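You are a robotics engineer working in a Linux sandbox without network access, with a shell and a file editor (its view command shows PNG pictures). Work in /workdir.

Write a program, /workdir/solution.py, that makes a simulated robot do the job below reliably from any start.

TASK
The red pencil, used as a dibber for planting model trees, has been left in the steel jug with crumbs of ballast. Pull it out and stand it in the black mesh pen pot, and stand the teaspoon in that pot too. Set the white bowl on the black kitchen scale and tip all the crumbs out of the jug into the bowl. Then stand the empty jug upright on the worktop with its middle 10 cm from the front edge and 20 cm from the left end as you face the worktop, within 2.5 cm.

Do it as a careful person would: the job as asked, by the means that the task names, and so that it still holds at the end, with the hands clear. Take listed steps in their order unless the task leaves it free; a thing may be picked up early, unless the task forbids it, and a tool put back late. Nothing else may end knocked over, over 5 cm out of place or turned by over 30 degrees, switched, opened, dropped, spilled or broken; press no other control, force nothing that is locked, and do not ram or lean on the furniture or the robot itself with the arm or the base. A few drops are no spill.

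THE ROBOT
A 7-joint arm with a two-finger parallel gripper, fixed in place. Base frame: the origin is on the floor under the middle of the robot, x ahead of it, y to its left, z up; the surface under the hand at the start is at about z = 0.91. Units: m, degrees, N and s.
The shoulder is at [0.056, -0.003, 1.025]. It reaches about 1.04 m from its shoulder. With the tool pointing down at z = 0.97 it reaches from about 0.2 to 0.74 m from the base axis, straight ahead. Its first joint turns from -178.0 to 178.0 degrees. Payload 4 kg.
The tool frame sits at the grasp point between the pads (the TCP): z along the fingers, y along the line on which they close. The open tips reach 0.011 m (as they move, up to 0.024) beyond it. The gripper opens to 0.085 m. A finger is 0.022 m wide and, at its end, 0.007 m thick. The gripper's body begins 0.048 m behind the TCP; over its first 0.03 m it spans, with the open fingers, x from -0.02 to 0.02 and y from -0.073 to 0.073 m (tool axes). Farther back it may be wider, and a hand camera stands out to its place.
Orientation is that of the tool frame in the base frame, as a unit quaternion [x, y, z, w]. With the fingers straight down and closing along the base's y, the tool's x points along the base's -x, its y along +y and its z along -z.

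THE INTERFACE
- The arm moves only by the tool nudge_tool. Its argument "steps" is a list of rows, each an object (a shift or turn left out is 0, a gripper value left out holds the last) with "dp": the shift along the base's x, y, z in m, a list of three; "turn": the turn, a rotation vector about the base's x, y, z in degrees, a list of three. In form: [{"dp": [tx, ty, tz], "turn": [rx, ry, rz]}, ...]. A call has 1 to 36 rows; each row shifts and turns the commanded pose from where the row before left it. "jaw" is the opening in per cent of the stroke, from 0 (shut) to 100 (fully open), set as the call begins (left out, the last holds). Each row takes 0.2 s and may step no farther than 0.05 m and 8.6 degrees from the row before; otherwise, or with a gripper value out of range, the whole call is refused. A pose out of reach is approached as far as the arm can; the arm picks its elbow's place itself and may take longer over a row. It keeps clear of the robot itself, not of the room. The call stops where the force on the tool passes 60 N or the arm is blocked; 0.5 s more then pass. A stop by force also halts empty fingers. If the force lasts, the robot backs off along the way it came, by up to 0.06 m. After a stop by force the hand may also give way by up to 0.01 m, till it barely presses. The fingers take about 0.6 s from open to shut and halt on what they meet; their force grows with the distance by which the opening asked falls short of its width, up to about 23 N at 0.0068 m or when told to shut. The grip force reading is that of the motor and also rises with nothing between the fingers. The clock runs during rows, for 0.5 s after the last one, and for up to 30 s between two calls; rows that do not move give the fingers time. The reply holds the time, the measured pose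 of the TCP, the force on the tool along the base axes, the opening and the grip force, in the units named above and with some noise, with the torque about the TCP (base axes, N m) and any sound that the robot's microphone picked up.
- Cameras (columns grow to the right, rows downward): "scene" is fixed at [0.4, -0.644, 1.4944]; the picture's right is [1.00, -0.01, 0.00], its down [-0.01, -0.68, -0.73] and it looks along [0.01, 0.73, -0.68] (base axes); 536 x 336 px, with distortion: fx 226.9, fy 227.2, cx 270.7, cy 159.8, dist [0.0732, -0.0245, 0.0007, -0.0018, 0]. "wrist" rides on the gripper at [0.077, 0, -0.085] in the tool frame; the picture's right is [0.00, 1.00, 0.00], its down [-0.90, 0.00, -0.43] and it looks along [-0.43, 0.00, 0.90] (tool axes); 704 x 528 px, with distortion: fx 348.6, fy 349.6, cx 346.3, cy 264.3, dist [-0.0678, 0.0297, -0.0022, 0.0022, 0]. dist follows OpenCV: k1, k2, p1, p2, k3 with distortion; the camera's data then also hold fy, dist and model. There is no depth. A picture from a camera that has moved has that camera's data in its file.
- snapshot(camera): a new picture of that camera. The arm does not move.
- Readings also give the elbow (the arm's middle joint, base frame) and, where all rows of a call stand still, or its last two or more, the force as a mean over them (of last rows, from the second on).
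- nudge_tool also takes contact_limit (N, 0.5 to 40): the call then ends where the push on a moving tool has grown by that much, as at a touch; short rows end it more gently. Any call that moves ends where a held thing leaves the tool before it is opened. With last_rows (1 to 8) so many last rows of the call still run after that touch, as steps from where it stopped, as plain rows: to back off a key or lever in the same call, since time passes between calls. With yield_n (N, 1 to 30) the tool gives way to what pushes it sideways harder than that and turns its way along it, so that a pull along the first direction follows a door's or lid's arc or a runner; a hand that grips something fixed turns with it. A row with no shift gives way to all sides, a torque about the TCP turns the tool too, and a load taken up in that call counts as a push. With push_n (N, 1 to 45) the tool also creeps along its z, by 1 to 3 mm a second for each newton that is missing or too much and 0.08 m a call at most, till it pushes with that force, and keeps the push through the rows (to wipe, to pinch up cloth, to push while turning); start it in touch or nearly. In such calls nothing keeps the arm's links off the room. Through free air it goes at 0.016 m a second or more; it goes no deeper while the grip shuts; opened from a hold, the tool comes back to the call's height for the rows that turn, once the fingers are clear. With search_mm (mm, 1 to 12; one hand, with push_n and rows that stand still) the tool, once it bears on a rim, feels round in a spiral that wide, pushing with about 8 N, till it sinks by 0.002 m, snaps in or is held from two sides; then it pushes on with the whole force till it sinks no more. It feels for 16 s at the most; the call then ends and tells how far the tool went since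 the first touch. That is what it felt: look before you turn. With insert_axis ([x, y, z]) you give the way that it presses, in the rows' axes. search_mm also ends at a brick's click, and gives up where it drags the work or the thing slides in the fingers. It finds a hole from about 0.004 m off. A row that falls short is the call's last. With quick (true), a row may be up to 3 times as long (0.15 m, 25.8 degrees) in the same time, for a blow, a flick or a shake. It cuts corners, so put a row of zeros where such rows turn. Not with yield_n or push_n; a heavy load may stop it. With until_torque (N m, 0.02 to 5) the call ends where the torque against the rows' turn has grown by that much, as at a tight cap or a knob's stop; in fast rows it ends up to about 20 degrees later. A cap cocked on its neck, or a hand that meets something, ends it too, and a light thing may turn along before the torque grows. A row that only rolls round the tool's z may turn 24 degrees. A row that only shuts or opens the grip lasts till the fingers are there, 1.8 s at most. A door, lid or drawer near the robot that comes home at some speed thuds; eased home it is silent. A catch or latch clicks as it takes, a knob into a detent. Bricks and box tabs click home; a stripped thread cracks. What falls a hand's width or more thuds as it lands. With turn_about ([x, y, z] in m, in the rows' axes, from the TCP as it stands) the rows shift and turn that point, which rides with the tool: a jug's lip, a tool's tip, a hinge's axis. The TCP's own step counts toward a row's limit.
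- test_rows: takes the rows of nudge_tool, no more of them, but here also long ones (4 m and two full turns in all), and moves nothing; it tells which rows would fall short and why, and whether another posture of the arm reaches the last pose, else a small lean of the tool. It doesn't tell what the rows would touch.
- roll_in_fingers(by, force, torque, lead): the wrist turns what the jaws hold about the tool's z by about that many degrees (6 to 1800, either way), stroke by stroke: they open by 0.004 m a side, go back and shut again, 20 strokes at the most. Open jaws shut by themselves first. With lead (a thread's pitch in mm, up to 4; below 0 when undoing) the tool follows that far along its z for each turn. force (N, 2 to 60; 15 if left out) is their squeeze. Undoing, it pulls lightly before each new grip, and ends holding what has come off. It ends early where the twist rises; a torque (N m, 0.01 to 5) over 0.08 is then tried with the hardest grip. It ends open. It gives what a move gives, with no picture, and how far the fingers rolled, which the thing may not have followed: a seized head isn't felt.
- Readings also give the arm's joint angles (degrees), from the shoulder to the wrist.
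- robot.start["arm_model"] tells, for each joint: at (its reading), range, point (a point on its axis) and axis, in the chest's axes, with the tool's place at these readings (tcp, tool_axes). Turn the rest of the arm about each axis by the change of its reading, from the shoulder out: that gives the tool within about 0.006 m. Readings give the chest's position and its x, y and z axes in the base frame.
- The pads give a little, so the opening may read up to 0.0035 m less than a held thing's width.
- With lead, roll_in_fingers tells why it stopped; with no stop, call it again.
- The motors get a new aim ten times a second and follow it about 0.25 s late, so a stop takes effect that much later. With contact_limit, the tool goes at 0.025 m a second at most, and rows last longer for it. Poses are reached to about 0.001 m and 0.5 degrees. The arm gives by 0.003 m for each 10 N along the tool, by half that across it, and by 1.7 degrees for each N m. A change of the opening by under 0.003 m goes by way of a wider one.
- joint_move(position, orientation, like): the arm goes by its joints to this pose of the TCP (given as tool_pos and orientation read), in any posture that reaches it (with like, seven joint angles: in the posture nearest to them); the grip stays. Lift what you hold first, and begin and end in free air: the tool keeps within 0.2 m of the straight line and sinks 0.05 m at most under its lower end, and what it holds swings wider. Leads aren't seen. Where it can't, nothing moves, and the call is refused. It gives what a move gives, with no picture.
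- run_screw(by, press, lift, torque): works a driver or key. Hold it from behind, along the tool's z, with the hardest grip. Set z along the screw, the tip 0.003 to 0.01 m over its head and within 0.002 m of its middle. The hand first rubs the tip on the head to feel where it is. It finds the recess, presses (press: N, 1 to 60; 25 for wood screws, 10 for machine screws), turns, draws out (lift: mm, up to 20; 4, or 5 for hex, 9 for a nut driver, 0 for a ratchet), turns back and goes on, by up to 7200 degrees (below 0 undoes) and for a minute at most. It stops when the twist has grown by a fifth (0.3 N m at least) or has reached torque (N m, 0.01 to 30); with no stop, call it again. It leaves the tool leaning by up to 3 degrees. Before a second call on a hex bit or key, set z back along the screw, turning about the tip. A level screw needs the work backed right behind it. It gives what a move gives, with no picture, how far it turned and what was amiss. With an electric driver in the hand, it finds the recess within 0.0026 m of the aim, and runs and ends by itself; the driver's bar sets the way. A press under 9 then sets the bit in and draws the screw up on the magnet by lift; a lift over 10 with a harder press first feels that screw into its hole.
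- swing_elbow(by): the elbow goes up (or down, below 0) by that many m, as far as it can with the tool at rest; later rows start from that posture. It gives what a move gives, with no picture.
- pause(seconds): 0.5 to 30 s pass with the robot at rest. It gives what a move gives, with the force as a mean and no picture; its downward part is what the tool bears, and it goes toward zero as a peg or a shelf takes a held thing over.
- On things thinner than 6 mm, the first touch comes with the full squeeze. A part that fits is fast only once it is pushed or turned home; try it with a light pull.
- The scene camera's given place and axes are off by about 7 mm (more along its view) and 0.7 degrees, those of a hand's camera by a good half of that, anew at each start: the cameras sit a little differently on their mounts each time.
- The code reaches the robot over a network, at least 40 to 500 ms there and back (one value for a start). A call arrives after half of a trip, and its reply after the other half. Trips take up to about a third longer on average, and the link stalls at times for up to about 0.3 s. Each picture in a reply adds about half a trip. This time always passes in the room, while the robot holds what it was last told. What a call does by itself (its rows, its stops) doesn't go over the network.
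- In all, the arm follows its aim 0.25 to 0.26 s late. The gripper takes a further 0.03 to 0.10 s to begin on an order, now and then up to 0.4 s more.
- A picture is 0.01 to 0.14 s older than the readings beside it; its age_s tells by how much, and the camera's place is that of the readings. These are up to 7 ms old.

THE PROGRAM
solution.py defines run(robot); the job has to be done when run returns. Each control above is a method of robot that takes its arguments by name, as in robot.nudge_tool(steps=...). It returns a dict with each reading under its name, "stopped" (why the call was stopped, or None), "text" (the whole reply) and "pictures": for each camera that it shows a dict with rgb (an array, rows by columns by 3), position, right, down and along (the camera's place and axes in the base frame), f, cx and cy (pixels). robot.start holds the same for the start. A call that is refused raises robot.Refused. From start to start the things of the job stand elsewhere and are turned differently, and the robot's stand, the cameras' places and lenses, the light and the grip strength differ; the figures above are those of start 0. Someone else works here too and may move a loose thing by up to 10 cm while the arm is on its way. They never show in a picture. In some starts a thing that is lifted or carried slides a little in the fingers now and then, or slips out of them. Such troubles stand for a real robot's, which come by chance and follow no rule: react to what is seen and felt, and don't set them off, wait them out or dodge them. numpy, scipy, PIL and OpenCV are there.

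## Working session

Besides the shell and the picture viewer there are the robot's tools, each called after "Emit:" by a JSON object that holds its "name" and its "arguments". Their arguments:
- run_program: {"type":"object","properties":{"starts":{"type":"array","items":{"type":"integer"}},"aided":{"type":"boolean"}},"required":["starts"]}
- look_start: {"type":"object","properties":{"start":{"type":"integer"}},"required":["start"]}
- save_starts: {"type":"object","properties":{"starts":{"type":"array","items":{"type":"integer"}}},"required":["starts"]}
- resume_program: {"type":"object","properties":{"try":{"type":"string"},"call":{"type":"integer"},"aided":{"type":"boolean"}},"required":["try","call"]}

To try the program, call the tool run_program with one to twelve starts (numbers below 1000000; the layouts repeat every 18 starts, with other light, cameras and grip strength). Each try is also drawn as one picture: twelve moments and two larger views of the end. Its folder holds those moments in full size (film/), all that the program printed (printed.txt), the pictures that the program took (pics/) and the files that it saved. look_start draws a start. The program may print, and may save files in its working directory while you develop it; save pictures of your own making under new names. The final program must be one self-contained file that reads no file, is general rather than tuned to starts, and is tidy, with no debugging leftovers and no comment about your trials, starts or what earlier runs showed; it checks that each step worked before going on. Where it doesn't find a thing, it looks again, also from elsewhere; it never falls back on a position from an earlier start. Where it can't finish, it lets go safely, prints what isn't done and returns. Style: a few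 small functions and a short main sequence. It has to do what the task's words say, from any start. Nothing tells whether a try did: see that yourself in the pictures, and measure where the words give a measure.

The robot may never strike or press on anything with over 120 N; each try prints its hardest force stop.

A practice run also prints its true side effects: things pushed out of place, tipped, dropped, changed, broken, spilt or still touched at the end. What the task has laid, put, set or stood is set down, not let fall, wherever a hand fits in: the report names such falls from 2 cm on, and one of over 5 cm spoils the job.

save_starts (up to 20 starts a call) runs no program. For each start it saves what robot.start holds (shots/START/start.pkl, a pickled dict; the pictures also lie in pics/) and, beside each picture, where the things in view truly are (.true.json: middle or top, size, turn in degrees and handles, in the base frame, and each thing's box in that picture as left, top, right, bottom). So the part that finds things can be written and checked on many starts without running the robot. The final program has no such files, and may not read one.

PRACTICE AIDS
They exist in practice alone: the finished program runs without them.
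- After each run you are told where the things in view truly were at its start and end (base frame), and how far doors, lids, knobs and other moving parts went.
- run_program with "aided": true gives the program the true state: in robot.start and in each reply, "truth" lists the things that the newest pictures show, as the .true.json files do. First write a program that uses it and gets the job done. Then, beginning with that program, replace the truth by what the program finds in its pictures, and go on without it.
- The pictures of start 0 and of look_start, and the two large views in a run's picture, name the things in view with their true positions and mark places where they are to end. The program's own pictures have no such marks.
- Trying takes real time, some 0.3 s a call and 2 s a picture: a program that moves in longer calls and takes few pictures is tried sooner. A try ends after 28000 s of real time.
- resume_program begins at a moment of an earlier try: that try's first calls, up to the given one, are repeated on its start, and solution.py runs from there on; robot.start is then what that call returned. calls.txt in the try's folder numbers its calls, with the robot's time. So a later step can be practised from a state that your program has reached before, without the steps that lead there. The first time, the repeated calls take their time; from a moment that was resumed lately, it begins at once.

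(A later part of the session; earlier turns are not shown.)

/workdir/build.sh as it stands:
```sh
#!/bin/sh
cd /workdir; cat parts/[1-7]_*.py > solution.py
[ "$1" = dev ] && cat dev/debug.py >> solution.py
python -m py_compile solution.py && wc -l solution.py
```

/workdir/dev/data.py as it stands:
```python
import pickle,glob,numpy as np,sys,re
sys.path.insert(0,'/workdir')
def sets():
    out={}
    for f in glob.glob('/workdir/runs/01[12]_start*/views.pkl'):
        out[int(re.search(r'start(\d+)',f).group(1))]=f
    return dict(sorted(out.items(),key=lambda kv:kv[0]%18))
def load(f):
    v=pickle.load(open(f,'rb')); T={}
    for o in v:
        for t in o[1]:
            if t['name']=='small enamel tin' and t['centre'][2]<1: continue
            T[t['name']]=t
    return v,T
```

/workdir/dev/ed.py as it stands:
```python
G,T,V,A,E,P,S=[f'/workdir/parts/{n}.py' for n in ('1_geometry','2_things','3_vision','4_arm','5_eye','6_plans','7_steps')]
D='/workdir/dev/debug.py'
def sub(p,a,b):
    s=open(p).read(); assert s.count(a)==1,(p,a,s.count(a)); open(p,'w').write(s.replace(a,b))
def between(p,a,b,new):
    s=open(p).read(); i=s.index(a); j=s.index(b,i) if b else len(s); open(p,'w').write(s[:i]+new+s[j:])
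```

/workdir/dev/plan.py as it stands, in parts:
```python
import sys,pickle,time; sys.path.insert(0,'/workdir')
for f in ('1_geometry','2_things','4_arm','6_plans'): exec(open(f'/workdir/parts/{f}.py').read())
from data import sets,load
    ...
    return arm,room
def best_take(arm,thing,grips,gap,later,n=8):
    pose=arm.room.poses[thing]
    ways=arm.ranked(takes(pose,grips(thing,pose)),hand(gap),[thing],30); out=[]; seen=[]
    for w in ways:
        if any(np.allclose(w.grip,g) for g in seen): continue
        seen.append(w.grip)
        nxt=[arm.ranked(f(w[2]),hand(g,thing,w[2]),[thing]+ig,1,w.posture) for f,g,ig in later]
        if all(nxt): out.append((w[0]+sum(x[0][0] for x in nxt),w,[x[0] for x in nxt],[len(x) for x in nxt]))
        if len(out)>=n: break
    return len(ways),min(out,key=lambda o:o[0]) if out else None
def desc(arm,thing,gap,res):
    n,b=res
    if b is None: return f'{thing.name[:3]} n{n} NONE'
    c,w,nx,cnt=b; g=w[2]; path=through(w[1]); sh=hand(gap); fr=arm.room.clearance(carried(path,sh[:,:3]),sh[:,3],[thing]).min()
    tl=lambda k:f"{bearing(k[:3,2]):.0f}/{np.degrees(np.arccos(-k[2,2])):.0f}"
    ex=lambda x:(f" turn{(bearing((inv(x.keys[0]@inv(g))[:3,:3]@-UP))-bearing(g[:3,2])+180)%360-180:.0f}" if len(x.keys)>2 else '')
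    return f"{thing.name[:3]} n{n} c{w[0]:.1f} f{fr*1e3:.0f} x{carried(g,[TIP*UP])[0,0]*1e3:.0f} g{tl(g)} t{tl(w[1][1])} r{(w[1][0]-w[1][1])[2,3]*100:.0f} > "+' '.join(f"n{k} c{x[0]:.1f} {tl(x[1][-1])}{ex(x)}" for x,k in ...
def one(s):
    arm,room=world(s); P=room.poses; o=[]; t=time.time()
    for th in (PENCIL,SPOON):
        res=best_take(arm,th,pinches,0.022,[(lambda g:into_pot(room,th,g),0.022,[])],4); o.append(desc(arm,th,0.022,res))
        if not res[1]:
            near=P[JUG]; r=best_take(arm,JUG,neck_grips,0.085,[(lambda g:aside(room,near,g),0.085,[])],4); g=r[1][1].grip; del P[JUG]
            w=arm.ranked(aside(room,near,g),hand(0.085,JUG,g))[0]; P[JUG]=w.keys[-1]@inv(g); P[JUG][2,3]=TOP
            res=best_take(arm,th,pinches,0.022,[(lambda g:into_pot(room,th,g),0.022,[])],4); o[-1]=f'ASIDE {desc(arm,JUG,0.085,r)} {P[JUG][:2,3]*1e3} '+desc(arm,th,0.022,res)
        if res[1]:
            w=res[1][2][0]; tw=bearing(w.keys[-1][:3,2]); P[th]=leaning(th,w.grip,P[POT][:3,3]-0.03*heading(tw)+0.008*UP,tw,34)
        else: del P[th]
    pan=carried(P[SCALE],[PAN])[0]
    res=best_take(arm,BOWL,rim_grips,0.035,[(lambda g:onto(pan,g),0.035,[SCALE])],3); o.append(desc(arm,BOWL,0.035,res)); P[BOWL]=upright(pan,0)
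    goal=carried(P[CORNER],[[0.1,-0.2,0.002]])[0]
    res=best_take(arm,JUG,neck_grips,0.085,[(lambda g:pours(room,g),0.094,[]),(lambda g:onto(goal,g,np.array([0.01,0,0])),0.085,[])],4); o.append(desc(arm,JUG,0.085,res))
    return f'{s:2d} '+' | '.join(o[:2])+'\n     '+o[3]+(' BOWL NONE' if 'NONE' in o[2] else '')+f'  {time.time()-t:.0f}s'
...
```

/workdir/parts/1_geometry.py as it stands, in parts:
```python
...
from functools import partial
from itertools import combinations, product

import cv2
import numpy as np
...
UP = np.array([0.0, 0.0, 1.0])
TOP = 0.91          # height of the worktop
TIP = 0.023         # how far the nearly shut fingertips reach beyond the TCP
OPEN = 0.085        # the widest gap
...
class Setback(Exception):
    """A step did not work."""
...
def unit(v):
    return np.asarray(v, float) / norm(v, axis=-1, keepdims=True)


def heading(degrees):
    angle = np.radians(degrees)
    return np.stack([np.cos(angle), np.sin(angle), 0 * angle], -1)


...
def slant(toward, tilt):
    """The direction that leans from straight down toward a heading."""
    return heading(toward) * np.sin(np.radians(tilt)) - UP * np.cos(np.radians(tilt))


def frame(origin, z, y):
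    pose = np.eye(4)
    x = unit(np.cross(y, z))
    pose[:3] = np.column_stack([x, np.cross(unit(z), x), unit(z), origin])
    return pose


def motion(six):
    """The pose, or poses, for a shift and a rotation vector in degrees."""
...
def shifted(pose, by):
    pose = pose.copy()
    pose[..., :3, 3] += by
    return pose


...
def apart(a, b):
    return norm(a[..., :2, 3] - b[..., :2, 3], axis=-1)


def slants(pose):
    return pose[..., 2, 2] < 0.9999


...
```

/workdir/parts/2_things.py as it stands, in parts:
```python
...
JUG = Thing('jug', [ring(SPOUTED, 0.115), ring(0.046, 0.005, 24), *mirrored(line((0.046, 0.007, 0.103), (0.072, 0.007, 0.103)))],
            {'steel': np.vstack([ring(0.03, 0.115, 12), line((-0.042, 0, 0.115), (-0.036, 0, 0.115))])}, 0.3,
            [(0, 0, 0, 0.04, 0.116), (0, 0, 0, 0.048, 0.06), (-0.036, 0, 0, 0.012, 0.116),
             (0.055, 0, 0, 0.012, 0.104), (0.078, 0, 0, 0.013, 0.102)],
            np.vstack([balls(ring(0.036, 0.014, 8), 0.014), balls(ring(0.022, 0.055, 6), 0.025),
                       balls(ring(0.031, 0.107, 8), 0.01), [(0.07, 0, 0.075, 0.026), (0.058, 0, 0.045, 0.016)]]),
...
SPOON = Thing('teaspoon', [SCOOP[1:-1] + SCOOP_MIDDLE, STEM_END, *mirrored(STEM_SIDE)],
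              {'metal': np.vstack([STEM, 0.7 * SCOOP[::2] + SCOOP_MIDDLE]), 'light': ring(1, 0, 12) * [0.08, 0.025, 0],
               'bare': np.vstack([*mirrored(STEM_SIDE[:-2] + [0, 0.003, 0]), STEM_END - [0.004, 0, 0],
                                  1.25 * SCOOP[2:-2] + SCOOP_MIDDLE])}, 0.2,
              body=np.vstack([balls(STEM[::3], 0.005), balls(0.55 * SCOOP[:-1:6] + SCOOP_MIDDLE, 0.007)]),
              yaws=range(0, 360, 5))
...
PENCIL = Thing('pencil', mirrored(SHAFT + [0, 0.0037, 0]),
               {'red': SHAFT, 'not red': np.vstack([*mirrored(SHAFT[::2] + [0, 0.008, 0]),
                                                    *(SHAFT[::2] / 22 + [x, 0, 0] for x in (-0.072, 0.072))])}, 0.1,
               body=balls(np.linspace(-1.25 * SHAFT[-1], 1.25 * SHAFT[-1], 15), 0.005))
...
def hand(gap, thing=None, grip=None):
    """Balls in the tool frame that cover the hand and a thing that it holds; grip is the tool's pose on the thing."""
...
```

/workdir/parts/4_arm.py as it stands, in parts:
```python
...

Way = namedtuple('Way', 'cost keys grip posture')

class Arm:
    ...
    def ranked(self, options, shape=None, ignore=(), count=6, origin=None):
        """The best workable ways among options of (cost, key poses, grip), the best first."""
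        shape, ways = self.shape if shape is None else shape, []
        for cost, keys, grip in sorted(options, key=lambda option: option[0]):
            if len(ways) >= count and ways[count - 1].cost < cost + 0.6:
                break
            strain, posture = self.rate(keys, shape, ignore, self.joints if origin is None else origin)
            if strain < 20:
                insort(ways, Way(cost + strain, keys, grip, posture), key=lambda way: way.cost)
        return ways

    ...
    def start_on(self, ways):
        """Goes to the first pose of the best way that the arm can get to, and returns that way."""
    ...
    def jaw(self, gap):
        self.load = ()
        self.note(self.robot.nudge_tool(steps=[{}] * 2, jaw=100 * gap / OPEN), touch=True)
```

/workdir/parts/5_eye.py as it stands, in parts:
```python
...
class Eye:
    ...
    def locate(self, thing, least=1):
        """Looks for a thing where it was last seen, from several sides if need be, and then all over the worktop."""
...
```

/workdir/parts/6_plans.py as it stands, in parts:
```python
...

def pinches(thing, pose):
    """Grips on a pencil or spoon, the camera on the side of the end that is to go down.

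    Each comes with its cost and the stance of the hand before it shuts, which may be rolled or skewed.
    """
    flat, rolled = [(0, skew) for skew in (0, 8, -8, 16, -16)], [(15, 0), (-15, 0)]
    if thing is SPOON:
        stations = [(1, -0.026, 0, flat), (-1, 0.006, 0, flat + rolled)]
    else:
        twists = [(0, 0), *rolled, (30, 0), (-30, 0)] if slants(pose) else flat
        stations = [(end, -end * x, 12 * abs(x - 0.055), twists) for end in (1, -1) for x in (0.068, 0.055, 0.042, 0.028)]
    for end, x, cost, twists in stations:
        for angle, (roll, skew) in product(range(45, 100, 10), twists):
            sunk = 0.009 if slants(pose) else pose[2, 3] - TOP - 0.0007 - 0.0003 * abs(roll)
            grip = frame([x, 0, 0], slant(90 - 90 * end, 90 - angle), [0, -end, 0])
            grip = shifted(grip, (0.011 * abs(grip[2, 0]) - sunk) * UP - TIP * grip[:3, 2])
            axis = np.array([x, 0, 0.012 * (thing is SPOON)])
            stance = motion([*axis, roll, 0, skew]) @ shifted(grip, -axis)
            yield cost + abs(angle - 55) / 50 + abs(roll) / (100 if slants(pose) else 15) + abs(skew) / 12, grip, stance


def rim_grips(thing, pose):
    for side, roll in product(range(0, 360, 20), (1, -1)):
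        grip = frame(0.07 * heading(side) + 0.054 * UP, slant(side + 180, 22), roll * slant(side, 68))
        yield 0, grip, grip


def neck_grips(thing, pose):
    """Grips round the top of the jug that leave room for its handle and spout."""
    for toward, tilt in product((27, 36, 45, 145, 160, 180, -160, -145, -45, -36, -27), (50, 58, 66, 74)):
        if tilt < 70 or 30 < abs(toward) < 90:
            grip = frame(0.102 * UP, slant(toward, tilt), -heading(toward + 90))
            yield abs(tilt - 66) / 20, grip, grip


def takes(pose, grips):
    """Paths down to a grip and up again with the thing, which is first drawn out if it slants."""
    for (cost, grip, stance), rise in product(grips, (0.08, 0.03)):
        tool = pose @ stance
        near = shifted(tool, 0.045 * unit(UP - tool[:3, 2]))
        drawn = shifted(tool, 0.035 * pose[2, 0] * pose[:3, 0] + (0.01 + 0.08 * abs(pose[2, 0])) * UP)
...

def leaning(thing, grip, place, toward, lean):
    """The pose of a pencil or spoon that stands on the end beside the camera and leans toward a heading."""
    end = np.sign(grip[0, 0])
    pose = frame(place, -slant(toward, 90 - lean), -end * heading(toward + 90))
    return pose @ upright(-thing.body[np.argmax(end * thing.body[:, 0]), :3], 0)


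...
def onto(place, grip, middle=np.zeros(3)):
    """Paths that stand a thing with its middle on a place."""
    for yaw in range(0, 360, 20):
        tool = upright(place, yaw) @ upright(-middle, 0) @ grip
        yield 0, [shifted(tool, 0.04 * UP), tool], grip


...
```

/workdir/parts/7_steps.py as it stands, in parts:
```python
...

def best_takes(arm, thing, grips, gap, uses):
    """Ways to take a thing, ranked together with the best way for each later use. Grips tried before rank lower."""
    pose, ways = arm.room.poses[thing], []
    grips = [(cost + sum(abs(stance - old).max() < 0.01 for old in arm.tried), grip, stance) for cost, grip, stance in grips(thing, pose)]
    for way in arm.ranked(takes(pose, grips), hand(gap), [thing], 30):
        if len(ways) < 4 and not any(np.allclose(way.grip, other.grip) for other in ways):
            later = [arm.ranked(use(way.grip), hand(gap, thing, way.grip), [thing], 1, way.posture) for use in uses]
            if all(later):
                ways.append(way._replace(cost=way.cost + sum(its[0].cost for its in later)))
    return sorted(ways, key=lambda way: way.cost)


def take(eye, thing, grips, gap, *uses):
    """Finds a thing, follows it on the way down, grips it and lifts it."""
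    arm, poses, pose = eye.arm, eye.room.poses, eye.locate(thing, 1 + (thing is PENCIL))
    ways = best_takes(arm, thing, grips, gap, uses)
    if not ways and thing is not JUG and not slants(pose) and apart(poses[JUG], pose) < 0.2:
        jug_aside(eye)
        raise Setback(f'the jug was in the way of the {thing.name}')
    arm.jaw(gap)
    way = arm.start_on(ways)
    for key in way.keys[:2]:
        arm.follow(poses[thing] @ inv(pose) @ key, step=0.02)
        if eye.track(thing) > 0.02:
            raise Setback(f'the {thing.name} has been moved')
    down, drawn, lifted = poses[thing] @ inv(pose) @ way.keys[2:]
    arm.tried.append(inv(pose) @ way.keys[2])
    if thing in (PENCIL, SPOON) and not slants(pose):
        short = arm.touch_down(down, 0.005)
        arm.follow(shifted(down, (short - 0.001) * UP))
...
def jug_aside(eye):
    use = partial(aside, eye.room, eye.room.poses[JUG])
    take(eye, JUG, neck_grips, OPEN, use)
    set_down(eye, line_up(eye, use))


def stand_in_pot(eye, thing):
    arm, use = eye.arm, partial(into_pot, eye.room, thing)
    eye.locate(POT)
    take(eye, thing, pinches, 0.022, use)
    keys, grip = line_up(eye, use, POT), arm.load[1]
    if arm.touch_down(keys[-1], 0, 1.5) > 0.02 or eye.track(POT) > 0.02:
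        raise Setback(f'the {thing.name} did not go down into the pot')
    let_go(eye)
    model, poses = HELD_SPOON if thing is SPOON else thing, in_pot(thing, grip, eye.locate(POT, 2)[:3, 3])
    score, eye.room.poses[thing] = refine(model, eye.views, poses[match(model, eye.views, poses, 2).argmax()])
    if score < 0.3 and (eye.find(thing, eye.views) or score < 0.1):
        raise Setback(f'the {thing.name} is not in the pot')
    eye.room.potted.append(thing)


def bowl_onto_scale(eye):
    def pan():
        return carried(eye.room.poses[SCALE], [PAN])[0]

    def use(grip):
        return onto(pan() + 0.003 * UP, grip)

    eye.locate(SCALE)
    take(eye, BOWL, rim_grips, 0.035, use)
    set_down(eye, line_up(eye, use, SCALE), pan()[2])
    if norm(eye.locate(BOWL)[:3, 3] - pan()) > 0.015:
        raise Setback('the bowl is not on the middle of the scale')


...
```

```bash
cd /workdir/dev; python - <<'E'
from ed import *
between(P,"def pinches(","def leaning(",'''def pinches(thing, pose):
    """Grips on a pencil or spoon, the camera on the side of the end that is to go down.

    A grip is the tool's pose on the thing. It comes with the gap to open to, and with the costs and poses of
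    the stances from which the hand may shut, some rolled or skewed.
    """
    flat, rolled = [(0, skew) for skew in (0, 8, -8, 16, -16)], [(15, 0), (-15, 0)]
    if thing is SPOON:
        stations = [(1, -0.026, 0.022, 0, flat), (-1, 0.006, 0.022, 0, flat + rolled), (-1, 0.04, 0.043, 6, flat)]
    else:
        twists = [(0, 0), *rolled, (30, 0), (-30, 0)] if slants(pose) else flat
        stations = [(end, -end * x, 0.022, 12 * abs(x - 0.055), twists) for end in (1, -1) for x in (0.068, 0.055, 0.042, 0.028)]
    for (end, x, gap, cost, twists), tilt in product(stations, range(-5, 50, 10)):
        grip, axis = frame([x, 0, 0], slant(90 - 90 * end, tilt), [0, -end, 0]), np.array([x, 0, 0.012 * (thing is SPOON)])
        sunk = 0.009 if slants(pose) else pose[2, 3] - TOP - 0.0007
        grip, stances = shifted(grip, (0.011 * abs(grip[2, 0]) - sunk) * UP - TIP * grip[:3, 2]), []
        for roll, skew in twists:
            stance = motion([*axis, roll, 0, skew]) @ shifted(grip, 0.0003 * abs(roll) * (thing is SPOON) * UP - axis)
            stances.append((cost + abs(tilt - 35) / 50 + abs(roll) / (100 if slants(pose) else 15) + abs(skew) / 12, stance))
        yield grip, gap, stances


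def rim_grips(thing, pose):
    for side, roll in product(range(0, 360, 20), (1, -1)):
        grip = frame(0.07 * heading(side) + 0.054 * UP, slant(side + 180, 22), roll * slant(side, 68))
        yield grip, 0.035, [(0, grip)]


def neck_grips(thing, pose):
    """Grips round the top of the jug that leave room for its handle and spout."""
    for toward, tilt in product((27, 36, 45, 145, 160, 180, -160, -145, -45, -36, -27), (50, 58, 66, 74)):
        if tilt < 70 or 30 < abs(toward) < 90:
            grip = frame(0.102 * UP, slant(toward, tilt), -heading(toward + 90))
            yield grip, OPEN, [(abs(tilt - 66) / 20, grip)]


def takes(pose, grip, stances, tried):
    """Paths down to a grip and up again with the thing, which is first drawn out if it slants."""
    for (cost, stance), rise in product(stances, (0.08, 0.03)):
        tool, cost = pose @ stance, cost + sum(abs(stance - old).max() < 0.01 for old in tried)
        near = shifted(tool, 0.045 * unit(UP - tool[:3, 2]))
        drawn = shifted(tool, 0.035 * pose[2, 0] * pose[:3, 0] + (0.01 + 0.08 * abs(pose[2, 0])) * UP)
        yield cost + 8 * (0.08 - rise), [shifted(near, rise * UP), near, tool, drawn, shifted(drawn, 0.03 * UP)], grip


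''')
between(S,"def best_takes(","    for key in way.keys[:2]",'''def best_takes(arm, thing, grips, uses):
    """Ways to take a thing, ranked together with the best way for each later use."""
    pose, ways = arm.room.poses[thing], []
    firsts = [way._replace(gap=gap) for grip, gap, stances in grips(thing, pose)
              for way in arm.ranked(takes(pose, grip, stances, arm.tried), hand(gap), [thing], 1)[:1]]
    for way in sorted(firsts, key=by_cost):
        if len(ways) < 5:
            later = [arm.ranked(use(way.grip), hand(way.gap, thing, way.grip), [thing], 1, way.posture) for use in uses]
            if all(later):
                ways.append(way._replace(cost=way.cost + sum(its[0].cost for its in later)))
    return sorted(ways, key=by_cost)


def take(eye, thing, grips, *uses):
    """Finds a thing, follows it on the way down, grips it and lifts it."""
    arm, poses, pose = eye.arm, eye.room.poses, eye.locate(thing, 1 + (thing is PENCIL))
    ways = best_takes(arm, thing, grips, uses)
    if not ways and thing is not JUG and not slants(pose) and apart(poses[JUG], pose) < 0.2:
        jug_aside(eye)
        raise Setback(f'the jug was in the way of the {thing.name}')
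    way = arm.start_on(ways)
    arm.jaw(way.gap)
''')
sub(S,"        arm.jaw(gap)\n","        arm.jaw(OPEN)\n")
s=open(S).read().replace("neck_grips, OPEN, ","neck_grips, ").replace("pinches, 0.022, ","pinches, ").replace("rim_grips, 0.035, ","rim_grips, "); open(S,'w').write(s)
sub(A,"Way = namedtuple('Way', 'cost keys grip posture')","Way = namedtuple('Way', 'cost keys grip posture gap', defaults=[None])\nby_cost = itemgetter(0)")
sub(A,"key=lambda option: option[0]","key=by_cost"); sub(A,"key=lambda way: way.cost","key=by_cost")
sub(G,"from itertools import combinations, product\n","from itertools import combinations, product\nfrom operator import itemgetter\n")
between('plan.py',"def best_take(","def desc(",'''def best_take(arm,thing,grips,gap,later,n=8):
    ws=best_takes(arm,thing,grips,[l[0] for l in later])
    if not ws: return 0,None
    w=ws[0]; nxt=[arm.ranked(l[0](w.grip),hand(w.gap,thing,w.grip),[thing],1,w.posture) for l in later]
    return len(ws),(w.cost,w,[x[0] for x in nxt],[len(x) for x in nxt])
''')
sub('plan.py',"'6_plans')","'6_plans','7_steps')"); sub('plan.py',"for f in (","class Eye: survey=None\nfor f in (")
sub('plan.py',"onto(pan,g)","onto(pan+0.003*UP,g)")
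E
time OMP_NUM_THREADS=1 python plan.py
```

```text
 0 pen n5 c2.0 f24 x55 g180/35 t49/35 r8 > n22 c1.2 -60/41 | tea n5 c5.4 f24 x-26 g0/35 t-18/35 r8 > n12 c4.6 -100/50
     jug n5 c3.6 f65 x19 g27/66 t-13/66 r8 > n14 c2.2 -57/99 turn75 n10 c0.6 -13/66  13s
 1 pen n5 c2.4 f20 x55 g180/25 t49/25 r8 > n32 c1.5 100/51 | tea n5 c5.3 f24 x-26 g0/45 t-85/45 r8 > n30 c4.2 40/40
     jug n5 c4.4 f24 x19 g27/66 t-13/66 r8 > n22 c2.7 57/99 turn-75 n4 c0.6 -33/66  14s
 2 pen n5 c3.5 f6 x42 g180/15 t49/15 r8 > n27 c1.4 100/61 | tea n5 c5.2 f24 x-26 g0/45 t-103/45 r8 > n27 c4.1 40/40
     jug n5 c5.1 f9 x15 g45/66 t5/66 r8 > n4 c2.8 33/99 turn75 n6 c0.7 -15/66  20s
 3 pen n5 c2.9 f9 x28 g180/25 t49/25 r8 > n23 c1.2 100/51 | tea n5 c6.3 f24 x6 g180/45 t24/45 r8 > n27 c5.3 120/35
     jug n5 c4.6 f27 x17 g36/66 t-4/66 r8 > n9 c2.8 33/99 turn75 n6 c0.6 -24/66  14s
 4 pen n5 c2.3 f24 x55 g180/35 t49/35 r8 > n32 c1.5 100/41 | tea n5 c5.8 f24 x6 g180/45 t-43/45 r8 > n35 c4.3 0/40
     jug n5 c4.4 f34 x19 g27/66 t-13/66 r8 > n26 c2.7 57/99 turn-75 n8 c0.6 -13/66  15s
 5 pen n5 c2.3 f21 x55 g180/35 t49/35 r8 > n28 c1.5 100/41 | tea n4 c7.0 f24 x6 g180/45 t-112/45 r8 > n32 c5.2 100/35
     jug n5 c4.0 f44 x19 g27/66 t-13/66 r8 > n12 c2.4 -72/99 turn75 n7 c0.7 -33/66  14s
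 6 pen n5 c3.4 f18 x-42 g0/15 t11/15 r8 > n28 c1.4 100/61 | tea n5 c6.6 f24 x6 g180/35 t26/35 r8 > n14 c5.7 100/45
     jug n5 c4.1 f40 x-17 g145/66 t105/66 r8 > n14 c2.5 87/99 turn-75 n8 c0.8 105/66  18s
 7 pen n5 c2.2 f24 x55 g180/35 t49/35 r8 > n31 c1.4 100/41 | tea n5 c5.7 f24 x-26 g0/45 t-32/45 r8 > n23 c4.2 -40/40
     jug n5 c4.4 f27 x17 g36/66 t-4/66 r8 > n17 c2.6 33/99 turn75 n9 c0.7 -24/66  17s
 8 ASIDE jug n5 c-3.7 f25 x-17 g145/66 t105/66 r8 > n6 c-4.7 65/66 [819. 170.] pen n5 c2.1 f24 x55 g180/35 t49/35 r8 > n30 c1.4 100/41 | tea n5 c5.3 f24 x-26 g0/35 t-22/35 r8 > n24 c4.4 0/50
     jug n5 c4.2 f26 x-17 g145/66 t65/66 r8 > n24 c2.4 72/99 turn-75 n7 c1.1 -35/66  19s
 9 pen n5 c3.6 f16 x-42 g0/5 t28/20 r8 > n28 c1.5 120/71 | tea n2 c6.6 f24 x-26 g0/45 t16/45 r3 > n21 c4.3 -20/40
     jug n5 c4.1 f37 x-17 g145/66 t105/66 r8 > n13 c2.5 87/99 turn-75 n8 c0.7 125/66  14s
10 pen n5 c3.7 f5 x-68 g0/35 t43/29 r8 > n30 c1.4 100/41 | tea n5 c5.7 f10 x-26 g0/45 t-100/45 r8 > n28 c4.3 40/40
     jug n5 c4.0 f59 x-17 g145/66 t105/66 r8 > n31 c2.4 57/99 turn-75 n9 c0.7 125/66  16s
11 pen n5 c2.3 f16 x55 g180/35 t49/35 r8 > n29 c1.4 -60/41 | tea n5 c5.1 f24 x6 g180/45 t-70/45 r8 > n40 c4.1 40/40
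     jug n5 c4.3 f40 x17 g36/66 t-4/66 r8 > n11 c2.7 33/99 turn75 n10 c0.7 -24/66  15s
12 pen n5 c3.1 f8 x28 g180/35 t74/54 r8 > n24 c1.2 -80/41 | tea n3 c9.5 f8 x40 g180/15 t-77/15 r8 > n51 c1.8 -60/67
     jug n5 c4.0 f68 x-17 g145/66 t105/66 r8 > n16 c2.5 87/99 turn-75 n10 c0.7 125/66  16s
13 pen n5 c2.7 f9 x55 g180/35 t49/35 r8 > n32 c1.5 -60/41 | tea n5 c5.0 f24 x-26 g0/45 t-120/45 r8 > n30 c4.0 80/40
     jug n5 c4.2 f26 x17 g36/66 t-4/66 r8 > n12 c2.6 33/99 turn75 n11 c0.7 -24/66  18s
14 pen n5 c2.8 f10 x42 g180/25 t49/25 r8 > n26 c1.4 -40/51 | tea n5 c4.9 f24 x6 g180/45 t-117/45 r8 > n39 c3.9 60/40
     jug n5 c4.2 f30 x17 g36/66 t-4/66 r8 > n15 c2.6 33/99 turn75 n9 c0.6 -24/66  18s
15 pen n5 c2.7 f9 x28 g180/25 t49/25 r8 > n16 c1.0 -100/51 | tea n3 c6.7 f24 x-26 g0/45 t86/45 r3 > n20 c4.6 40/40
     jug n5 c3.8 f61 x19 g27/66 t-13/66 r8 > n11 c2.2 -72/99 turn75 n9 c0.7 -33/66  17s
16 pen n5 c2.3 f22 x55 g180/35 t49/35 r8 > n31 c1.4 100/41 | tea n5 c5.4 f24 x-26 g0/45 t-113/45 r8 > n21 c4.4 -40/40
     jug n5 c4.5 f25 x19 g27/66 t-13/66 r8 > n8 c2.8 87/99 turn-75 n5 c0.6 -13/66  18s
17 pen n5 c3.5 f14 x-42 g0/25 t-22/27 r8 > n24 c1.5 -60/51 | tea n5 c6.4 f24 x6 g180/45 t-125/45 r8 > n27 c5.4 -80/35
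     jug n5 c3.9 f45 x-17 g145/66 t105/66 r8 > n15 c2.3 57/99 turn-75 n10 c0.7 105/66  21s
real	2m34.741s
user	4m54.064s
sys	0m0.284s
```

```bash
cd /workdir/dev; python - <<'E'
from ed import *
between(P,"    flat, rolled = [(0, skew)","def rim_grips(",'''    skewed, rolled, low = [(0, skew) for skew in (0, 8, -8, 16, -16)], [(15, 0), (-15, 0)], TOP + 0.0007 - pose[2, 3]
    if thing is SPOON:      # end, place along it, height of the fingertips, gap, cost, twists
        stations = [(1, -0.026, low, 0.022, 0, skewed), (-1, 0.006, low, 0.022, 0, skewed),
                    (-1, 0.006, low + 0.0045, 0.022, 1, rolled), (-1, 0.04, low, 0.043, 6, skewed)]
    else:
        low, twists = (-0.009, [(0, 0), *rolled, (30, 0), (-30, 0)]) if slants(pose) else (low, skewed)
        stations = [(end, -end * x, low, 0.022, 12 * abs(x - 0.055), twists)
                    for end in (1, -1) for x in (0.068, 0.055, 0.042, 0.028)]
    for (end, x, height, gap, cost, twists), tilt in product(stations, range(-5, 50, 10)):
        grip = frame([x, 0, height], slant(90 - 90 * end, tilt), [0, -end, 0])
        grip = shifted(grip, 0.011 * abs(grip[2, 0]) * UP - TIP * grip[:3, 2])
        axis, cost = np.array([x, 0, 0.012 * (thing is SPOON)]), cost + abs(tilt - 35) / 50
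        yield grip, gap, [(cost + abs(roll) / 100 + abs(skew) / 12, motion([*axis, roll, 0, skew]) @ shifted(grip, -axis))
                          for roll, skew in twists]


''')
E
OMP_NUM_THREADS=1 python plan.py 3 12; cd ..; ./build.sh dev
```

```text
 3 pen n5 c2.9 f9 x28 g180/25 t49/25 r8 > n23 c1.2 100/51 | tea n5 c6.2 f25 x6 g180/35 t4/38 r8 > n12 c4.3 100/50
     jug n5 c4.6 f27 x17 g36/66 t-4/66 r8 > n9 c2.8 33/99 turn75 n6 c0.6 -24/66  20s
12 pen n5 c3.1 f8 x28 g180/35 t74/54 r8 > n24 c1.2 -80/41 | tea n3 c9.5 f8 x40 g180/15 t-77/15 r8 > n51 c1.8 -60/67
     jug n5 c4.0 f68 x-17 g145/66 t105/66 r8 > n16 c2.5 87/99 turn-75 n10 c0.7 125/66  17s
1091 solution.py
```

Emit:
{"name": "run_program", "arguments": {"starts": [8,3,15,2], "aided": true}}

```text
start 8: the program ran to its end; ended at 624 s after 314 calls; force stops 0; side effects: none; picture: runs/032_start8/film.png
truly, at the start (base frame, m): pencil middle [0.717, 0.348, 0.914], turned -131.0 degrees; pen pot middle [0.491, 0.196, 0.959], turned 3.0 degrees; teaspoon middle [0.538, -0.391, 0.917], turned -22.0 degrees; mixing bowl middle [0.637, -0.211, 0.944], turned -66.0 degrees; kitchen scale pan top [0.666, 0.0, 0.928], turned -90.0 degrees; ballast jug middle [0.633, 0.235, 0.968], turned -40.0 degrees; hobby cupboard worktop top [0.738, -0.55, 0.91], turned -90.0 degrees; kitchen scale tare button middle [0.562, -0.055, 0.929], slid to -0.0 (shut 0.0, open 0.002); kitchen scale middle [0.648, 0.0, 0.919], turned -90.0 degrees
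truly, at the end (base frame, m): pencil middle [0.517, 0.182, 0.997], turned -24.0 degrees; pen pot middle [0.491, 0.196, 0.959], turned 3.0 degrees; teaspoon middle [0.498, 0.22, 0.981], turned -157.0 degrees; mixing bowl middle [0.655, -0.041, 0.962], turned -40.0 degrees; kitchen scale pan top [0.666, 0.0, 0.928], turned -90.0 degrees; ballast jug middle [0.519, 0.352, 0.968], turned 146.0 degrees; hobby cupboard worktop top [0.738, -0.55, 0.91], turned -90.0 degrees; small enamel tin middle [0.67, 0.398, 1.018], turned 180.0 degrees; small enamel tin middle [0.67, 0.398, 0.946], turned 180.0 degrees; kitchen scale middle [0.648, 0.0, 0.919], turned -90.0 degrees
truly, parts that move: kitchen scale tare button slides from 0 (shut) to 2 (open) mm: -0 at the start, -0 to -0 on the way, -0 at the end; top left hobby cupboard drawer slides from 0 (shut) to 475 (open) mm: 0 at the start, 0 to 0 on the way, 0 at the end; second left hobby cupboard drawer slides from 0 (shut) to 475 (open) mm: 0 at the start, 0 to 0 on the way, 0 at the end; third left hobby cupboard drawer slides from 0 (shut) to 475 (open) mm: 0 at the start, 0 to 0 on the way, 0 at the end; left hobby cupboard cupboard door turns from 0 (shut) to 94 (open) degrees: 0 at the start, 0 to 0 on the way, 0 at the end
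Setback: the jug was in the way of the pencil.
Setback: the pencil slipped out of the fingers.
Setback: the jug slipped out of the fingers.
All done.
calls 314 real 721s cpu 137s

start 3: the program ran to its end; ended at 504 s after 241 calls; force stops 0; side effects: none; picture: runs/032_start3/film.png
truly, at the start (base frame, m): pencil middle [0.617, 0.349, 0.914], turned -131.0 degrees; pen pot middle [0.383, 0.2, 0.959], turned -93.0 degrees; teaspoon middle [0.519, -0.482, 0.917], turned -156.0 degrees; mixing bowl middle [0.63, -0.258, 0.944], turned 108.0 degrees; kitchen scale pan top [0.566, 0.0, 0.928], turned -90.0 degrees; ballast jug middle [0.61, 0.18, 0.968], turned -40.0 degrees; hobby cupboard worktop top [0.638, -0.55, 0.91], turned -90.0 degrees; kitchen scale tare button middle [0.462, -0.055, 0.929], slid to -0.0 (shut 0.0, open 0.002); kitchen scale middle [0.548, 0.0, 0.919], turned -90.0 degrees
truly, at the end (base frame, m): pencil middle [0.378, 0.216, 0.987], turned 88.0 degrees; pen pot middle [0.383, 0.2, 0.959], turned -93.0 degrees; teaspoon middle [0.388, 0.202, 0.974], turned -37.0 degrees; mixing bowl middle [0.57, 0.002, 0.962], turned 90.0 degrees; kitchen scale pan top [0.566, 0.0, 0.928], turned -90.0 degrees; ballast jug middle [0.434, 0.342, 0.968], turned -57.0 degrees; small enamel tin middle [0.57, 0.398, 1.018], turned -180.0 degrees; small enamel tin middle [0.57, 0.398, 0.946], turned -180.0 degrees
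truly, parts that move: kitchen scale tare button slides from 0 (shut) to 2 (open) mm: -0 at the start, -0 to -0 on the way, -0 at the end; top left hobby cupboard drawer slides from 0 (shut) to 475 (open) mm: 0 at the start, 0 to 0 on the way, 0 at the end; second left hobby cupboard drawer slides from 0 (shut) to 475 (open) mm: 0 at the start, 0 to 0 on the way, 0 at the end
Setback: the arm finds no way there.
All done.
calls 241 real 565s cpu 103s

start 15: the program ran to its end; ended at 450 s after 207 calls; force stops 0; side effects: none; picture: runs/032_start15/film.png
truly, at the start (base frame, m): pencil middle [0.617, 0.299, 0.914], turned -131.0 degrees; pen pot middle [0.371, -0.109, 0.959], turned 110.0 degrees; teaspoon middle [0.36, -0.262, 0.917], turned 86.0 degrees; mixing bowl middle [0.531, -0.392, 0.944], turned 83.0 degrees; kitchen scale pan top [0.566, -0.05, 0.928], turned -90.0 degrees; ballast jug middle [0.612, 0.132, 0.968], turned -40.0 degrees; hobby cupboard worktop top [0.638, -0.6, 0.91], turned -90.0 degrees; kitchen scale tare button middle [0.462, -0.105, 0.929], slid to -0.0 (shut 0.0, open 0.002); kitchen scale middle [0.548, -0.05, 0.919], turned -90.0 degrees
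truly, at the end (base frame, m): pencil middle [0.377, -0.124, 0.986], turned -75.0 degrees; pen pot middle [0.371, -0.109, 0.959], turned 110.0 degrees; teaspoon middle [0.361, -0.133, 0.981], turned 119.0 degrees; mixing bowl middle [0.572, -0.049, 0.962], turned 106.0 degrees; kitchen scale pan top [0.566, -0.05, 0.928], turned -90.0 degrees; ballast jug middle [0.432, 0.31, 0.968], turned 74.0 degrees; small enamel tin middle [0.57, 0.348, 1.018], turned -180.0 degrees; small enamel tin middle [0.57, 0.348, 0.946], turned -180.0 degrees; kitchen scale middle [0.548, -0.05, 0.919], turned -90.0 degrees; kitchen scale tare button middle [0.462, -0.105, 0.929], slid to -0.0 (shut 0.0, open 0.002); top left hobby cupboard drawer middle [0.575, 0.171, 0.778], slid to 0.0 (shut 0.0, open 0.475)
truly, parts that move: kitchen scale tare button slides from 0 (shut) to 2 (open) mm: -0 at the start, -0 to -0 on the way, -0 at the end; top left hobby cupboard drawer slides from 0 (shut) to 475 (open) mm: 0 at the start, 0 to 0 on the way, 0 at the end; second left hobby cupboard drawer slides from 0 (shut) to 475 (open) mm: 0 at the start, 0 to 0 on the way, 0 at the end; left hobby cupboard cupboard door turns from 0 (shut) to 94 (open) degrees: 0 at the start, 0 to 0 on the way, 0 at the end
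All done.
calls 207 real 492s cpu 87s

start 2: the program ran to its end; ended at 795 s after 275 calls; force stops 0; side effects: none; picture: runs/032_start2/film.png
truly, at the start (base frame, m): pencil middle [0.617, 0.348, 0.914], turned -131.0 degrees; pen pot middle [0.498, 0.204, 0.959], turned 88.0 degrees; teaspoon middle [0.354, -0.473, 0.917], turned -103.0 degrees; mixing bowl middle [0.658, -0.359, 0.944], turned 89.0 degrees; kitchen scale pan top [0.566, 0.0, 0.928], turned -90.0 degrees; ballast jug middle [0.701, 0.196, 0.968], turned -40.0 degrees; hobby cupboard worktop top [0.638, -0.55, 0.91], turned -90.0 degrees; small enamel tin middle [0.57, 0.398, 1.018], turned 180.0 degrees; kitchen scale tare button middle [0.462, -0.055, 0.929], slid to -0.0 (shut 0.0, open 0.002); kitchen scale middle [0.548, 0.0, 0.919], turned -90.0 degrees
truly, at the end (base frame, m): pencil middle [0.617, 0.348, 0.914], turned -131.0 degrees; pen pot middle [0.498, 0.204, 0.959], turned 88.0 degrees; teaspoon middle [0.354, -0.473, 0.917], turned -103.0 degrees; mixing bowl middle [0.658, -0.359, 0.944], turned 89.0 degrees; kitchen scale pan top [0.566, 0.0, 0.928], turned -90.0 degrees; ballast jug middle [0.701, 0.196, 0.968], turned -40.0 degrees; hobby cupboard worktop top [0.638, -0.55, 0.91], turned -90.0 degrees; tumbler middle [0.648, -0.5, 0.956], turned 180.0 degrees
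truly, parts that move: kitchen scale tare button slides from 0 (shut) to 2 (open) mm: -0 at the start, -0 to -0 on the way, -0 at the end
Setback: the jug was not found.
Setback: the jug was not found.
Setback: the jug was not found.
Setback: the jug was not found.
Setback: the jug was not found.
Setback: the jug was not found.
Not done: find the things; stand the pencil in the pen pot; stand the teaspoon in the pen pot; set the bowl on the scale; tip the crumbs into the bowl; stand the jug on its place
calls 275 real 835s cpu 311s
```

```bash
cd /workdir; cat > dev/lg.sh <<'E'
#!/bin/sh
# condensed log
grep -v "^ track\|^  held\| jaw #[0-9]* 0\.0" /workdir/runs/$1/log.txt | sed -n "${2:-17},${3:-400}p" | sed 's/ slope 0 tilt 0\/0//; s/nudge_tool stopped //; s/ z\[0.91, [0-9.]*\]//' | cut -c1-150
E
chmod +x dev/lg.sh; dev/lg.sh 032_start8 18 | grep -v "^ go"; echo; sed -n 1,40p runs/032_start2/log.txt | grep "search\|mount"
```

```text
 search pen pot n1 0.35 [490 195 910] err[-1.0 -0.8 0.0] yaw 0/3
 search pencil n2 0.21 [712 343 914] err[-4.9 -5.1 0.0] yaw -131/-131 slope 0 tilt 0/112 z[0.909, 0.919]
 search glass n2 0.04 [711 388 910] 
 search jug n1 0.49 [617 248 910] err[-0.0 -0.6 0.0] yaw -40/-40
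 search glass n1 0.04 [668 357 910] 
 jaw #48 0 -> 78.8
 load #51 jug 0.12 gap 78.8 grip [0.0 0.0 102] 27/66 err[0.0 -0.8 0.0] yaw -41/-39 slope 0 tilt 0/1 z[0.949, 1.067]
 load #55 jug 0.08 gap 77.6 grip [-0.2 -0.1 106] 27/66 err[2.2 -0.1 -1.5] yaw -60/-64 slope 0 tilt 0/1 z[0.954, 1.071]
 load #58 jug 0.10 gap 77.6 grip [-0.2 -0.1 106] 27/66 err[2.6 0.7 -1.2] yaw -60/-64 slope 0 tilt 0/1 z[0.958, 1.076]
   stop 61 in row 18: touch F [0.0 0.1 -3.1]
 touch #61 -8.5 [0.0 0.1 -3.1] [34 52 4.6 65 74 56 -107]
SETBACK 63 the jug was in the way of the pencil
 search pen pot n1 0.36 [491 196 910] err[-0.1 -0.1 0.0] yaw 0/3
 search pencil n2 0.21 [714 345 914] err[-3.0 -2.8 0.0] yaw -130/-131 slope 0 tilt 0/112 z[0.909, 0.919]
 search glass n2 0.03 [743 322 910] 
   stop 86 in row 9: touch F [-0.1 0.0 0.4]
 touch #86 0.2 [-0.1 0.0 0.4] [13 38 -6.9 85 -28 30 53]
 jaw #88 0 -> 6.9
 load #91 pencil 0.33 gap 6.9 grip [68 -0.0 22] 180/35 err[-3.2 -2.8 0.4] yaw -130/-130 slope 0 tilt 0/96 z[0.947, 0.957]
   stop 92 joint_move the held thing left the tool F [0.4 0.2 0.9]
SETBACK 92 the pencil slipped out of the fingers
 search pen pot n1 0.35 [491 194 910] err[-0.4 -1.6 0.0] yaw 0/3
 search pencil n1 0.00  
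 search pencil n2 0.74 [711 308 914] err[-2.9 -3.2 0.0] yaw 52/-128 slope 0 tilt 0/108 z[0.909, 0.919]
 search glass n2 0.24 [679 552 910] 
   stop 114 in row 9: touch F [-0.7 0.3 1.2]
 touch #114 0.3 [-0.7 0.3 1.2] [9.2 37 -5.6 86 -34 34 64]
 jaw #116 0 -> 6.7
 load #119 pencil 0.34 gap 6.7 grip [-68 0.0 22] 0/35 err[-0.4 -2.4 0.9] yaw 53/-126 slope 0 tilt 0/99 z[0.948, 0.957]
 load #123 pencil 0.34 gap 6.7 grip [-68 0.0 22] 0/35 err[-2.4 0.8 2.9] yaw 159/-19 slope 76 tilt 76/92 z[1.035, 1.205]
   stop 128 in row 6: touch F [0.0 0.0 0.2]
 touch #128 4.8 [0.0 0.0 0.2] [48 10 3.8 104 45 55 92]
 search pen pot n2 0.28 [491 197 910] err[0.4 1.0 0.0] yaw 0/3
 inpot 0.73 err[-1.8 1.0 5.4] yaw 155/-24 slope 72 tilt 72/92 z[0.914, 1.08]
 search pen pot n1 0.32 [490 195 910] err[-0.5 -1.1 0.0] yaw 0/3
 search teaspoon n1 0.40 [537 -391 910] err[-1.3 0.1 0.0] yaw -22/-22
   stop 157 in row 9: touch F [0.0 0.5 1.0]
 touch #157 0.2 [0.0 0.5 1.0] [-55 27 -8.6 106 -35 19 56]
 jaw #159 0 -> 8.0
 load #162 teaspoon 0.08 gap 8.0 grip [-39 0.0 26] 0/35 err[0.4 0.2 0.1] yaw -22/-23 slope 0 tilt 0/2 z[0.948, 0.963]
 load #167 teaspoon 0.03 gap 8.0 grip [-39 0.0 26] 0/35 err[-0.1 -0.3 -0.2] yaw -100/-108 slope 85 tilt 85/85 z[1.032, 1.173]
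 touch #172 -0.7 [0.7 -0.3 0.8] [-9.0 18 -4.8 110 -58 62 -61]
 search pen pot n2 0.27 [491 197 910] err[0.3 1.3 0.0] yaw 0/3
 search jug n2 0.30 [824 5.0 910] err[4.1 -125 0.0] yaw 76/-64
 inpot 0.18 err[-7.4 -32 -15] yaw 150/-157 slope 53 tilt 53/81 z[0.909, 1.052]
 search teaspoon n2 0.13 [758 -380 910] err[260 -600 -64] yaw 54/-157 slope 0 tilt 0/81 z[0.909, 1.052]
 search scale n1 0.30 [647 -0.2 910] err[-1.1 -0.2 0.0] yaw -0/-90
 search bowl n1 0.62 [636 -211 910] err[-0.7 0.2 0.0] yaw 0/-66
 jaw #203 0 -> 12.1
 load #206 bowl 0.02 gap 12.1 grip [-35 61 54] -60/22 err[-0.5 1.7 -1.7] yaw -0/-67 slope 0 tilt 0/2 z[0.95, 1.023]
 load #210 bowl 0.01 gap 12.1 grip [-35 61 54] -60/22 err[-0.3 1.5 -1.9] yaw 20/-47 slope 0 tilt 0/1 z[0.97, 1.043]
   stop 215 in row 11: touch F [0.7 -0.3 -1.7]
 touch #215 -1.8 [0.7 -0.3 -1.7] [14 27 -0.3 88 22 54 24]
 search bowl n1 0.64 [668 -2.0 928] err[-1.2 -0.0 0.0] yaw 0/-49 z[0.928, 0.996]
 search jug n1 0.37 [817 168 910] err[1.8 -0.2 0.0] yaw -62/-64
 jaw #236 0 -> 77.9
 load #239 jug 0.12 gap 77.9 grip [0.0 0.0 102] 36/66 err[-0.1 -0.7 0.1] yaw -66/-64 slope 0 tilt 0/1 z[0.949, 1.066]
 load #245 jug 0.10 gap 77.8 grip [-0.1 -0.1 112] 36/54 err[2.9 1.0 -8.5] yaw -7/-5 slope 6 tilt 12/16 z[1.028, 1.184]
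 load #251 jug 0.12 gap 77.8 grip [-0.1 -0.1 112] 36/54 err[0.1 -2.2 -8.4] yaw -36/-33 slope 0 tilt 5/5 z[1.049, 1.178]
   stop 258 in row 20: the held thing left the tool F [0.6 -1.0 0.6]
SETBACK 258 the jug slipped out of the fingers
 search jug n1 0.44 [650 -202 910] err[0.0 -0.2 0.0] yaw 33/32
 jaw #274 0 -> 78.3
 load #277 jug 0.18 gap 78.3 grip [0.0 0.0 102] -27/66 err[0.4 0.6 0.3] yaw 32/32 z[0.95, 1.066]
 load #281 jug 0.16 gap 78.3 grip [0.0 0.0 102] -27/66 err[0.5 0.6 0.0] yaw 57/56 slope 1 tilt 5/5 z[1.042, 1.168]
 search bowl n1 0.25 [656 -41 928] err[0.7 -0.2 0.0] yaw 0/-40 z[0.928, 0.996]
 load #287 jug 0.16 gap 78.3 grip [0.0 0.0 102] -27/66 err[0.2 0.1 0.6] yaw 57/56 slope 1 tilt 5/5 z[1.041, 1.167]
 load #296 jug 0.05 gap 77.6 grip [0.0 0.0 102] -27/66 err[1.9 -0.3 1.6] yaw 57/60 slope 1 tilt 5/5 z[1.039, 1.169]
 crumbs False
 load #300 jug 0.13 gap 77.0 grip [0.7 -0.4 108] -27/64 err[0.5 3.6 -0.6] yaw 140/146 slope 2 tilt 2/1 z[0.945, 1.065]
 load #304 jug 0.12 gap 77.0 grip [0.7 -0.4 108] -27/64 err[0.3 2.9 -1.3] yaw 140/146 slope 0 tilt 0/1 z[0.952, 1.07]
   stop 307 in row 12: touch F [-0.9 0.7 0.7]
 touch #307 -2.9 [-0.9 0.7 0.7] [6.6 48 -3.3 70 -59 88 121]
 search jug n1 0.42 [535 340 910] err[-0.9 0.4 0.0] yaw 145/146

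mount [1.1 0.1 3.1] [0.0 -0.1 -0.1]
 search bowl n6 0.51 [660 -359 910] err[1.5 0.0 0.0] yaw 0/89 slope 0 tilt 0/0 z[0.91, 0.978]
 search scale n6 0.62 [549 0.4 910] 
 search tins n6 0.61 [571 398 910] 
 search jug n6 0.27 [766 -90 910] err[55 -268 0.0] yaw 120/-40 slope 0 tilt 0/0 z[0.91, 1.026]
 search pen pot n6 0.38 [497 204 910] err[-1.1 -0.3 0.0] yaw 0/88 slope 0 tilt 0/0 z[0.91, 1.008]
 search box n6 0.57 [819 -100 910] 
 search corner of the worktop n6 0.60 [329 549 910] 
 search glass n6 0.32 [639 -499 910] 
 search teaspoon n6 0.35 [354 -473 910] err[-0.5 -0.2 0.0] yaw -103/-103 slope 0 tilt 0/0 z[0.91, 0.924]
 search pencil n6 0.57 [615 346 914] err[-2.3 -2.2 0.0] yaw 49/-131 slope 0 tilt 0/112 z[0.909, 0.919]
 search bowl n11 0.56 [660 -359 910] err[1.5 0.0 0.0] yaw 0/89 slope 0 tilt 0/0 z[0.91, 0.978]
 search scale n11 0.65 [549 0.2 910] 
 search tins n11 0.70 [571 398 910] 
 search jug n11 0.26 [688 209 910] err[5.1 3.1 0.0] yaw -28/-40 slope 0 tilt 0/0 z[0.91, 1.026]
mount [-0.2 0.1 0.2] [0.0 0.0 -0.0]
 search bowl n6 0.51 [659 -360 910] err[1.4 -0.6 0.0] yaw 0/89 slope 0 tilt 0/0 z[0.91, 0.978]
 search scale n6 0.62 [549 0.2 910] 
 search tins n6 0.61 [570 398 910] 
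 search jug n6 0.28 [687 208 910] err[1.4 -1.5 0.0] yaw -41/-40 slope 0 tilt 0/0 z[0.91, 1.026]
 search pen pot n6 0.39 [497 203 910] err[-0.9 -1.4 0.0] yaw 0/88 slope 0 tilt 0/0 z[0.91, 1.008]
 search box n6 0.56 [819 -100 910] 
```

```bash
cd /workdir; sed -n '236,266p' runs/032_start8/calls.txt | tr '\n' ';'; grep -n "#2[3-8]" runs/032_start8/log.txt | grep "go \|held\|track" | cut -c1-150; ls runs/032_start8/film; cd dev; OMP_NUM_THREADS=1 python shots.py 032_start8 239 245 251 253 264 283
```

```text
236 450.0 s nudge_tool;237 451.8 s nudge_tool;238 452.9 s pause;239 453.0 s snapshot;240 461.1 s joint_move;241 464.8 s joint_move;242 468.4 s joint_move;243 471.8 s joint_move;244 472.9 s pause;245 473.0 s snapshot;246 474.6 s pause;247 474.7 s snapshot;248 480.2 s joint_move;249 482.8 s joint_move;250 483.9 s pause;251 484.0 s snapshot;252 485.6 s pause;253 485.7 s snapshot;254 487.3 s nudge_tool;255 491.6 s nudge_tool;256 498.4 s nudge_tool;257 502.0 s pause;258 506.4 s nudge_tool;259 508.7 s nudge_tool;260 513.1 s joint_move;261 516.2 s joint_move;262 517.3 s pause;263 517.4 s snapshot;264 529.0 s joint_move;265 532.3 s joint_move;266 534.0 s nudge_tool;18: go #24 t71 n8 c-1.4 [439 198 1182] -1/16 [30 5.9 -3.9 77 9.4 84 -34]
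20: go #27 t77 n6 c-1.0 [676 312 1089] 45/16 [24 47 -1.0 30 -4.5 89 19]
134: track #231 jug 0.30 vis 0.99 err[0.6 -0.4 0.0] yaw -64/-64 slope 0 tilt 0/0 z[0.91, 1.026]
135: track #234 jug 0.22 vis 1.00 err[0.6 -0.8 0.0] yaw -66/-64 slope 0 tilt 0/0 z[0.91, 1.026]
138: go #243 t472 n42 c6.2 [506 -40 1148] 32/65 [-34 1.7 9.3 120 -75 65 110]
140:  held #247 jug gap 77.8 err[2.9 1.0 -8.4] yaw -7/-5 slope 6 tilt 12/16 z[1.028, 1.184]
141: track #247 bowl 0.11 vis 0.35 err[2.1 0.1 0.0] yaw 0/-49 slope 0 tilt 0/0 z[0.928, 0.996]
142: go #249 t483 n17 c8.2 [559 -44 1158] -3/52 [-92 -17 -64 112 -56 35 59]
144:  held #253 jug gap 77.8 err[0.1 -2.0 -8.5] yaw -36/-33 slope 0 tilt 5/5 z[1.049, 1.178]
145: track #253 bowl 0.29 vis 0.56 err[0.0 0.2 0.0] yaw 0/-49 slope 0 tilt 0/0 z[0.928, 0.996]
148: go #261 t516 n9 c-1.3 [539 -114 1200] 1/16 [-16 14 0.3 64 -4.9 87 16]
150: go #265 t532 n5 c4.0 [626 -204 1130] 6/66 [-39 15 0.8 110 -93 40 116]
152: track #269 jug 0.41 vis 0.99 err[0.2 0.3 0.0] yaw 33/32 slope 0 tilt 0/0 z[0.91, 1.026]
153: track #272 jug 0.34 vis 1.00 err[0.6 0.2 0.0] yaw 32/32 slope 0 tilt 0/0 z[0.91, 1.026]
156: go #279 t554 n16 c4.6 [520 52 1149] 32/65 [-32 -3.2 -7.6 125 -83 50 106]
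158:  held #283 jug gap 78.3 err[0.5 0.6 0.0] yaw 57/56 slope 1 tilt 5/5 z[1.042, 1.168]
160: track #283 bowl 0.25 vis 0.50 err[0.7 -0.2 0.0] yaw 0/-40 slope 0 tilt 0/0 z[0.928, 0.996]
161: go #285 t563 n21 c4.9 [507 12 1148] 32/65 [-36 -2.3 -2.5 124 -79 57 108]
163:  held #289 jug gap 78.3 err[0.2 0.1 0.6] yaw 57/56 slope 1 tilt 5/5 z[1.041, 1.167]
164: track #289 bowl 0.24 vis 0.54 err[0.5 0.1 0.0] yaw 0/-40 slope 0 tilt 0/0 z[0.928, 0.996]
00_0s.png
01_25s.png
02_77s.png
03_102s.png
04_135s.png
05_170s.png
06_205s.png
07_256s.png
08_331s.png
09_409s.png
10_513s.png
11_624s.png
```

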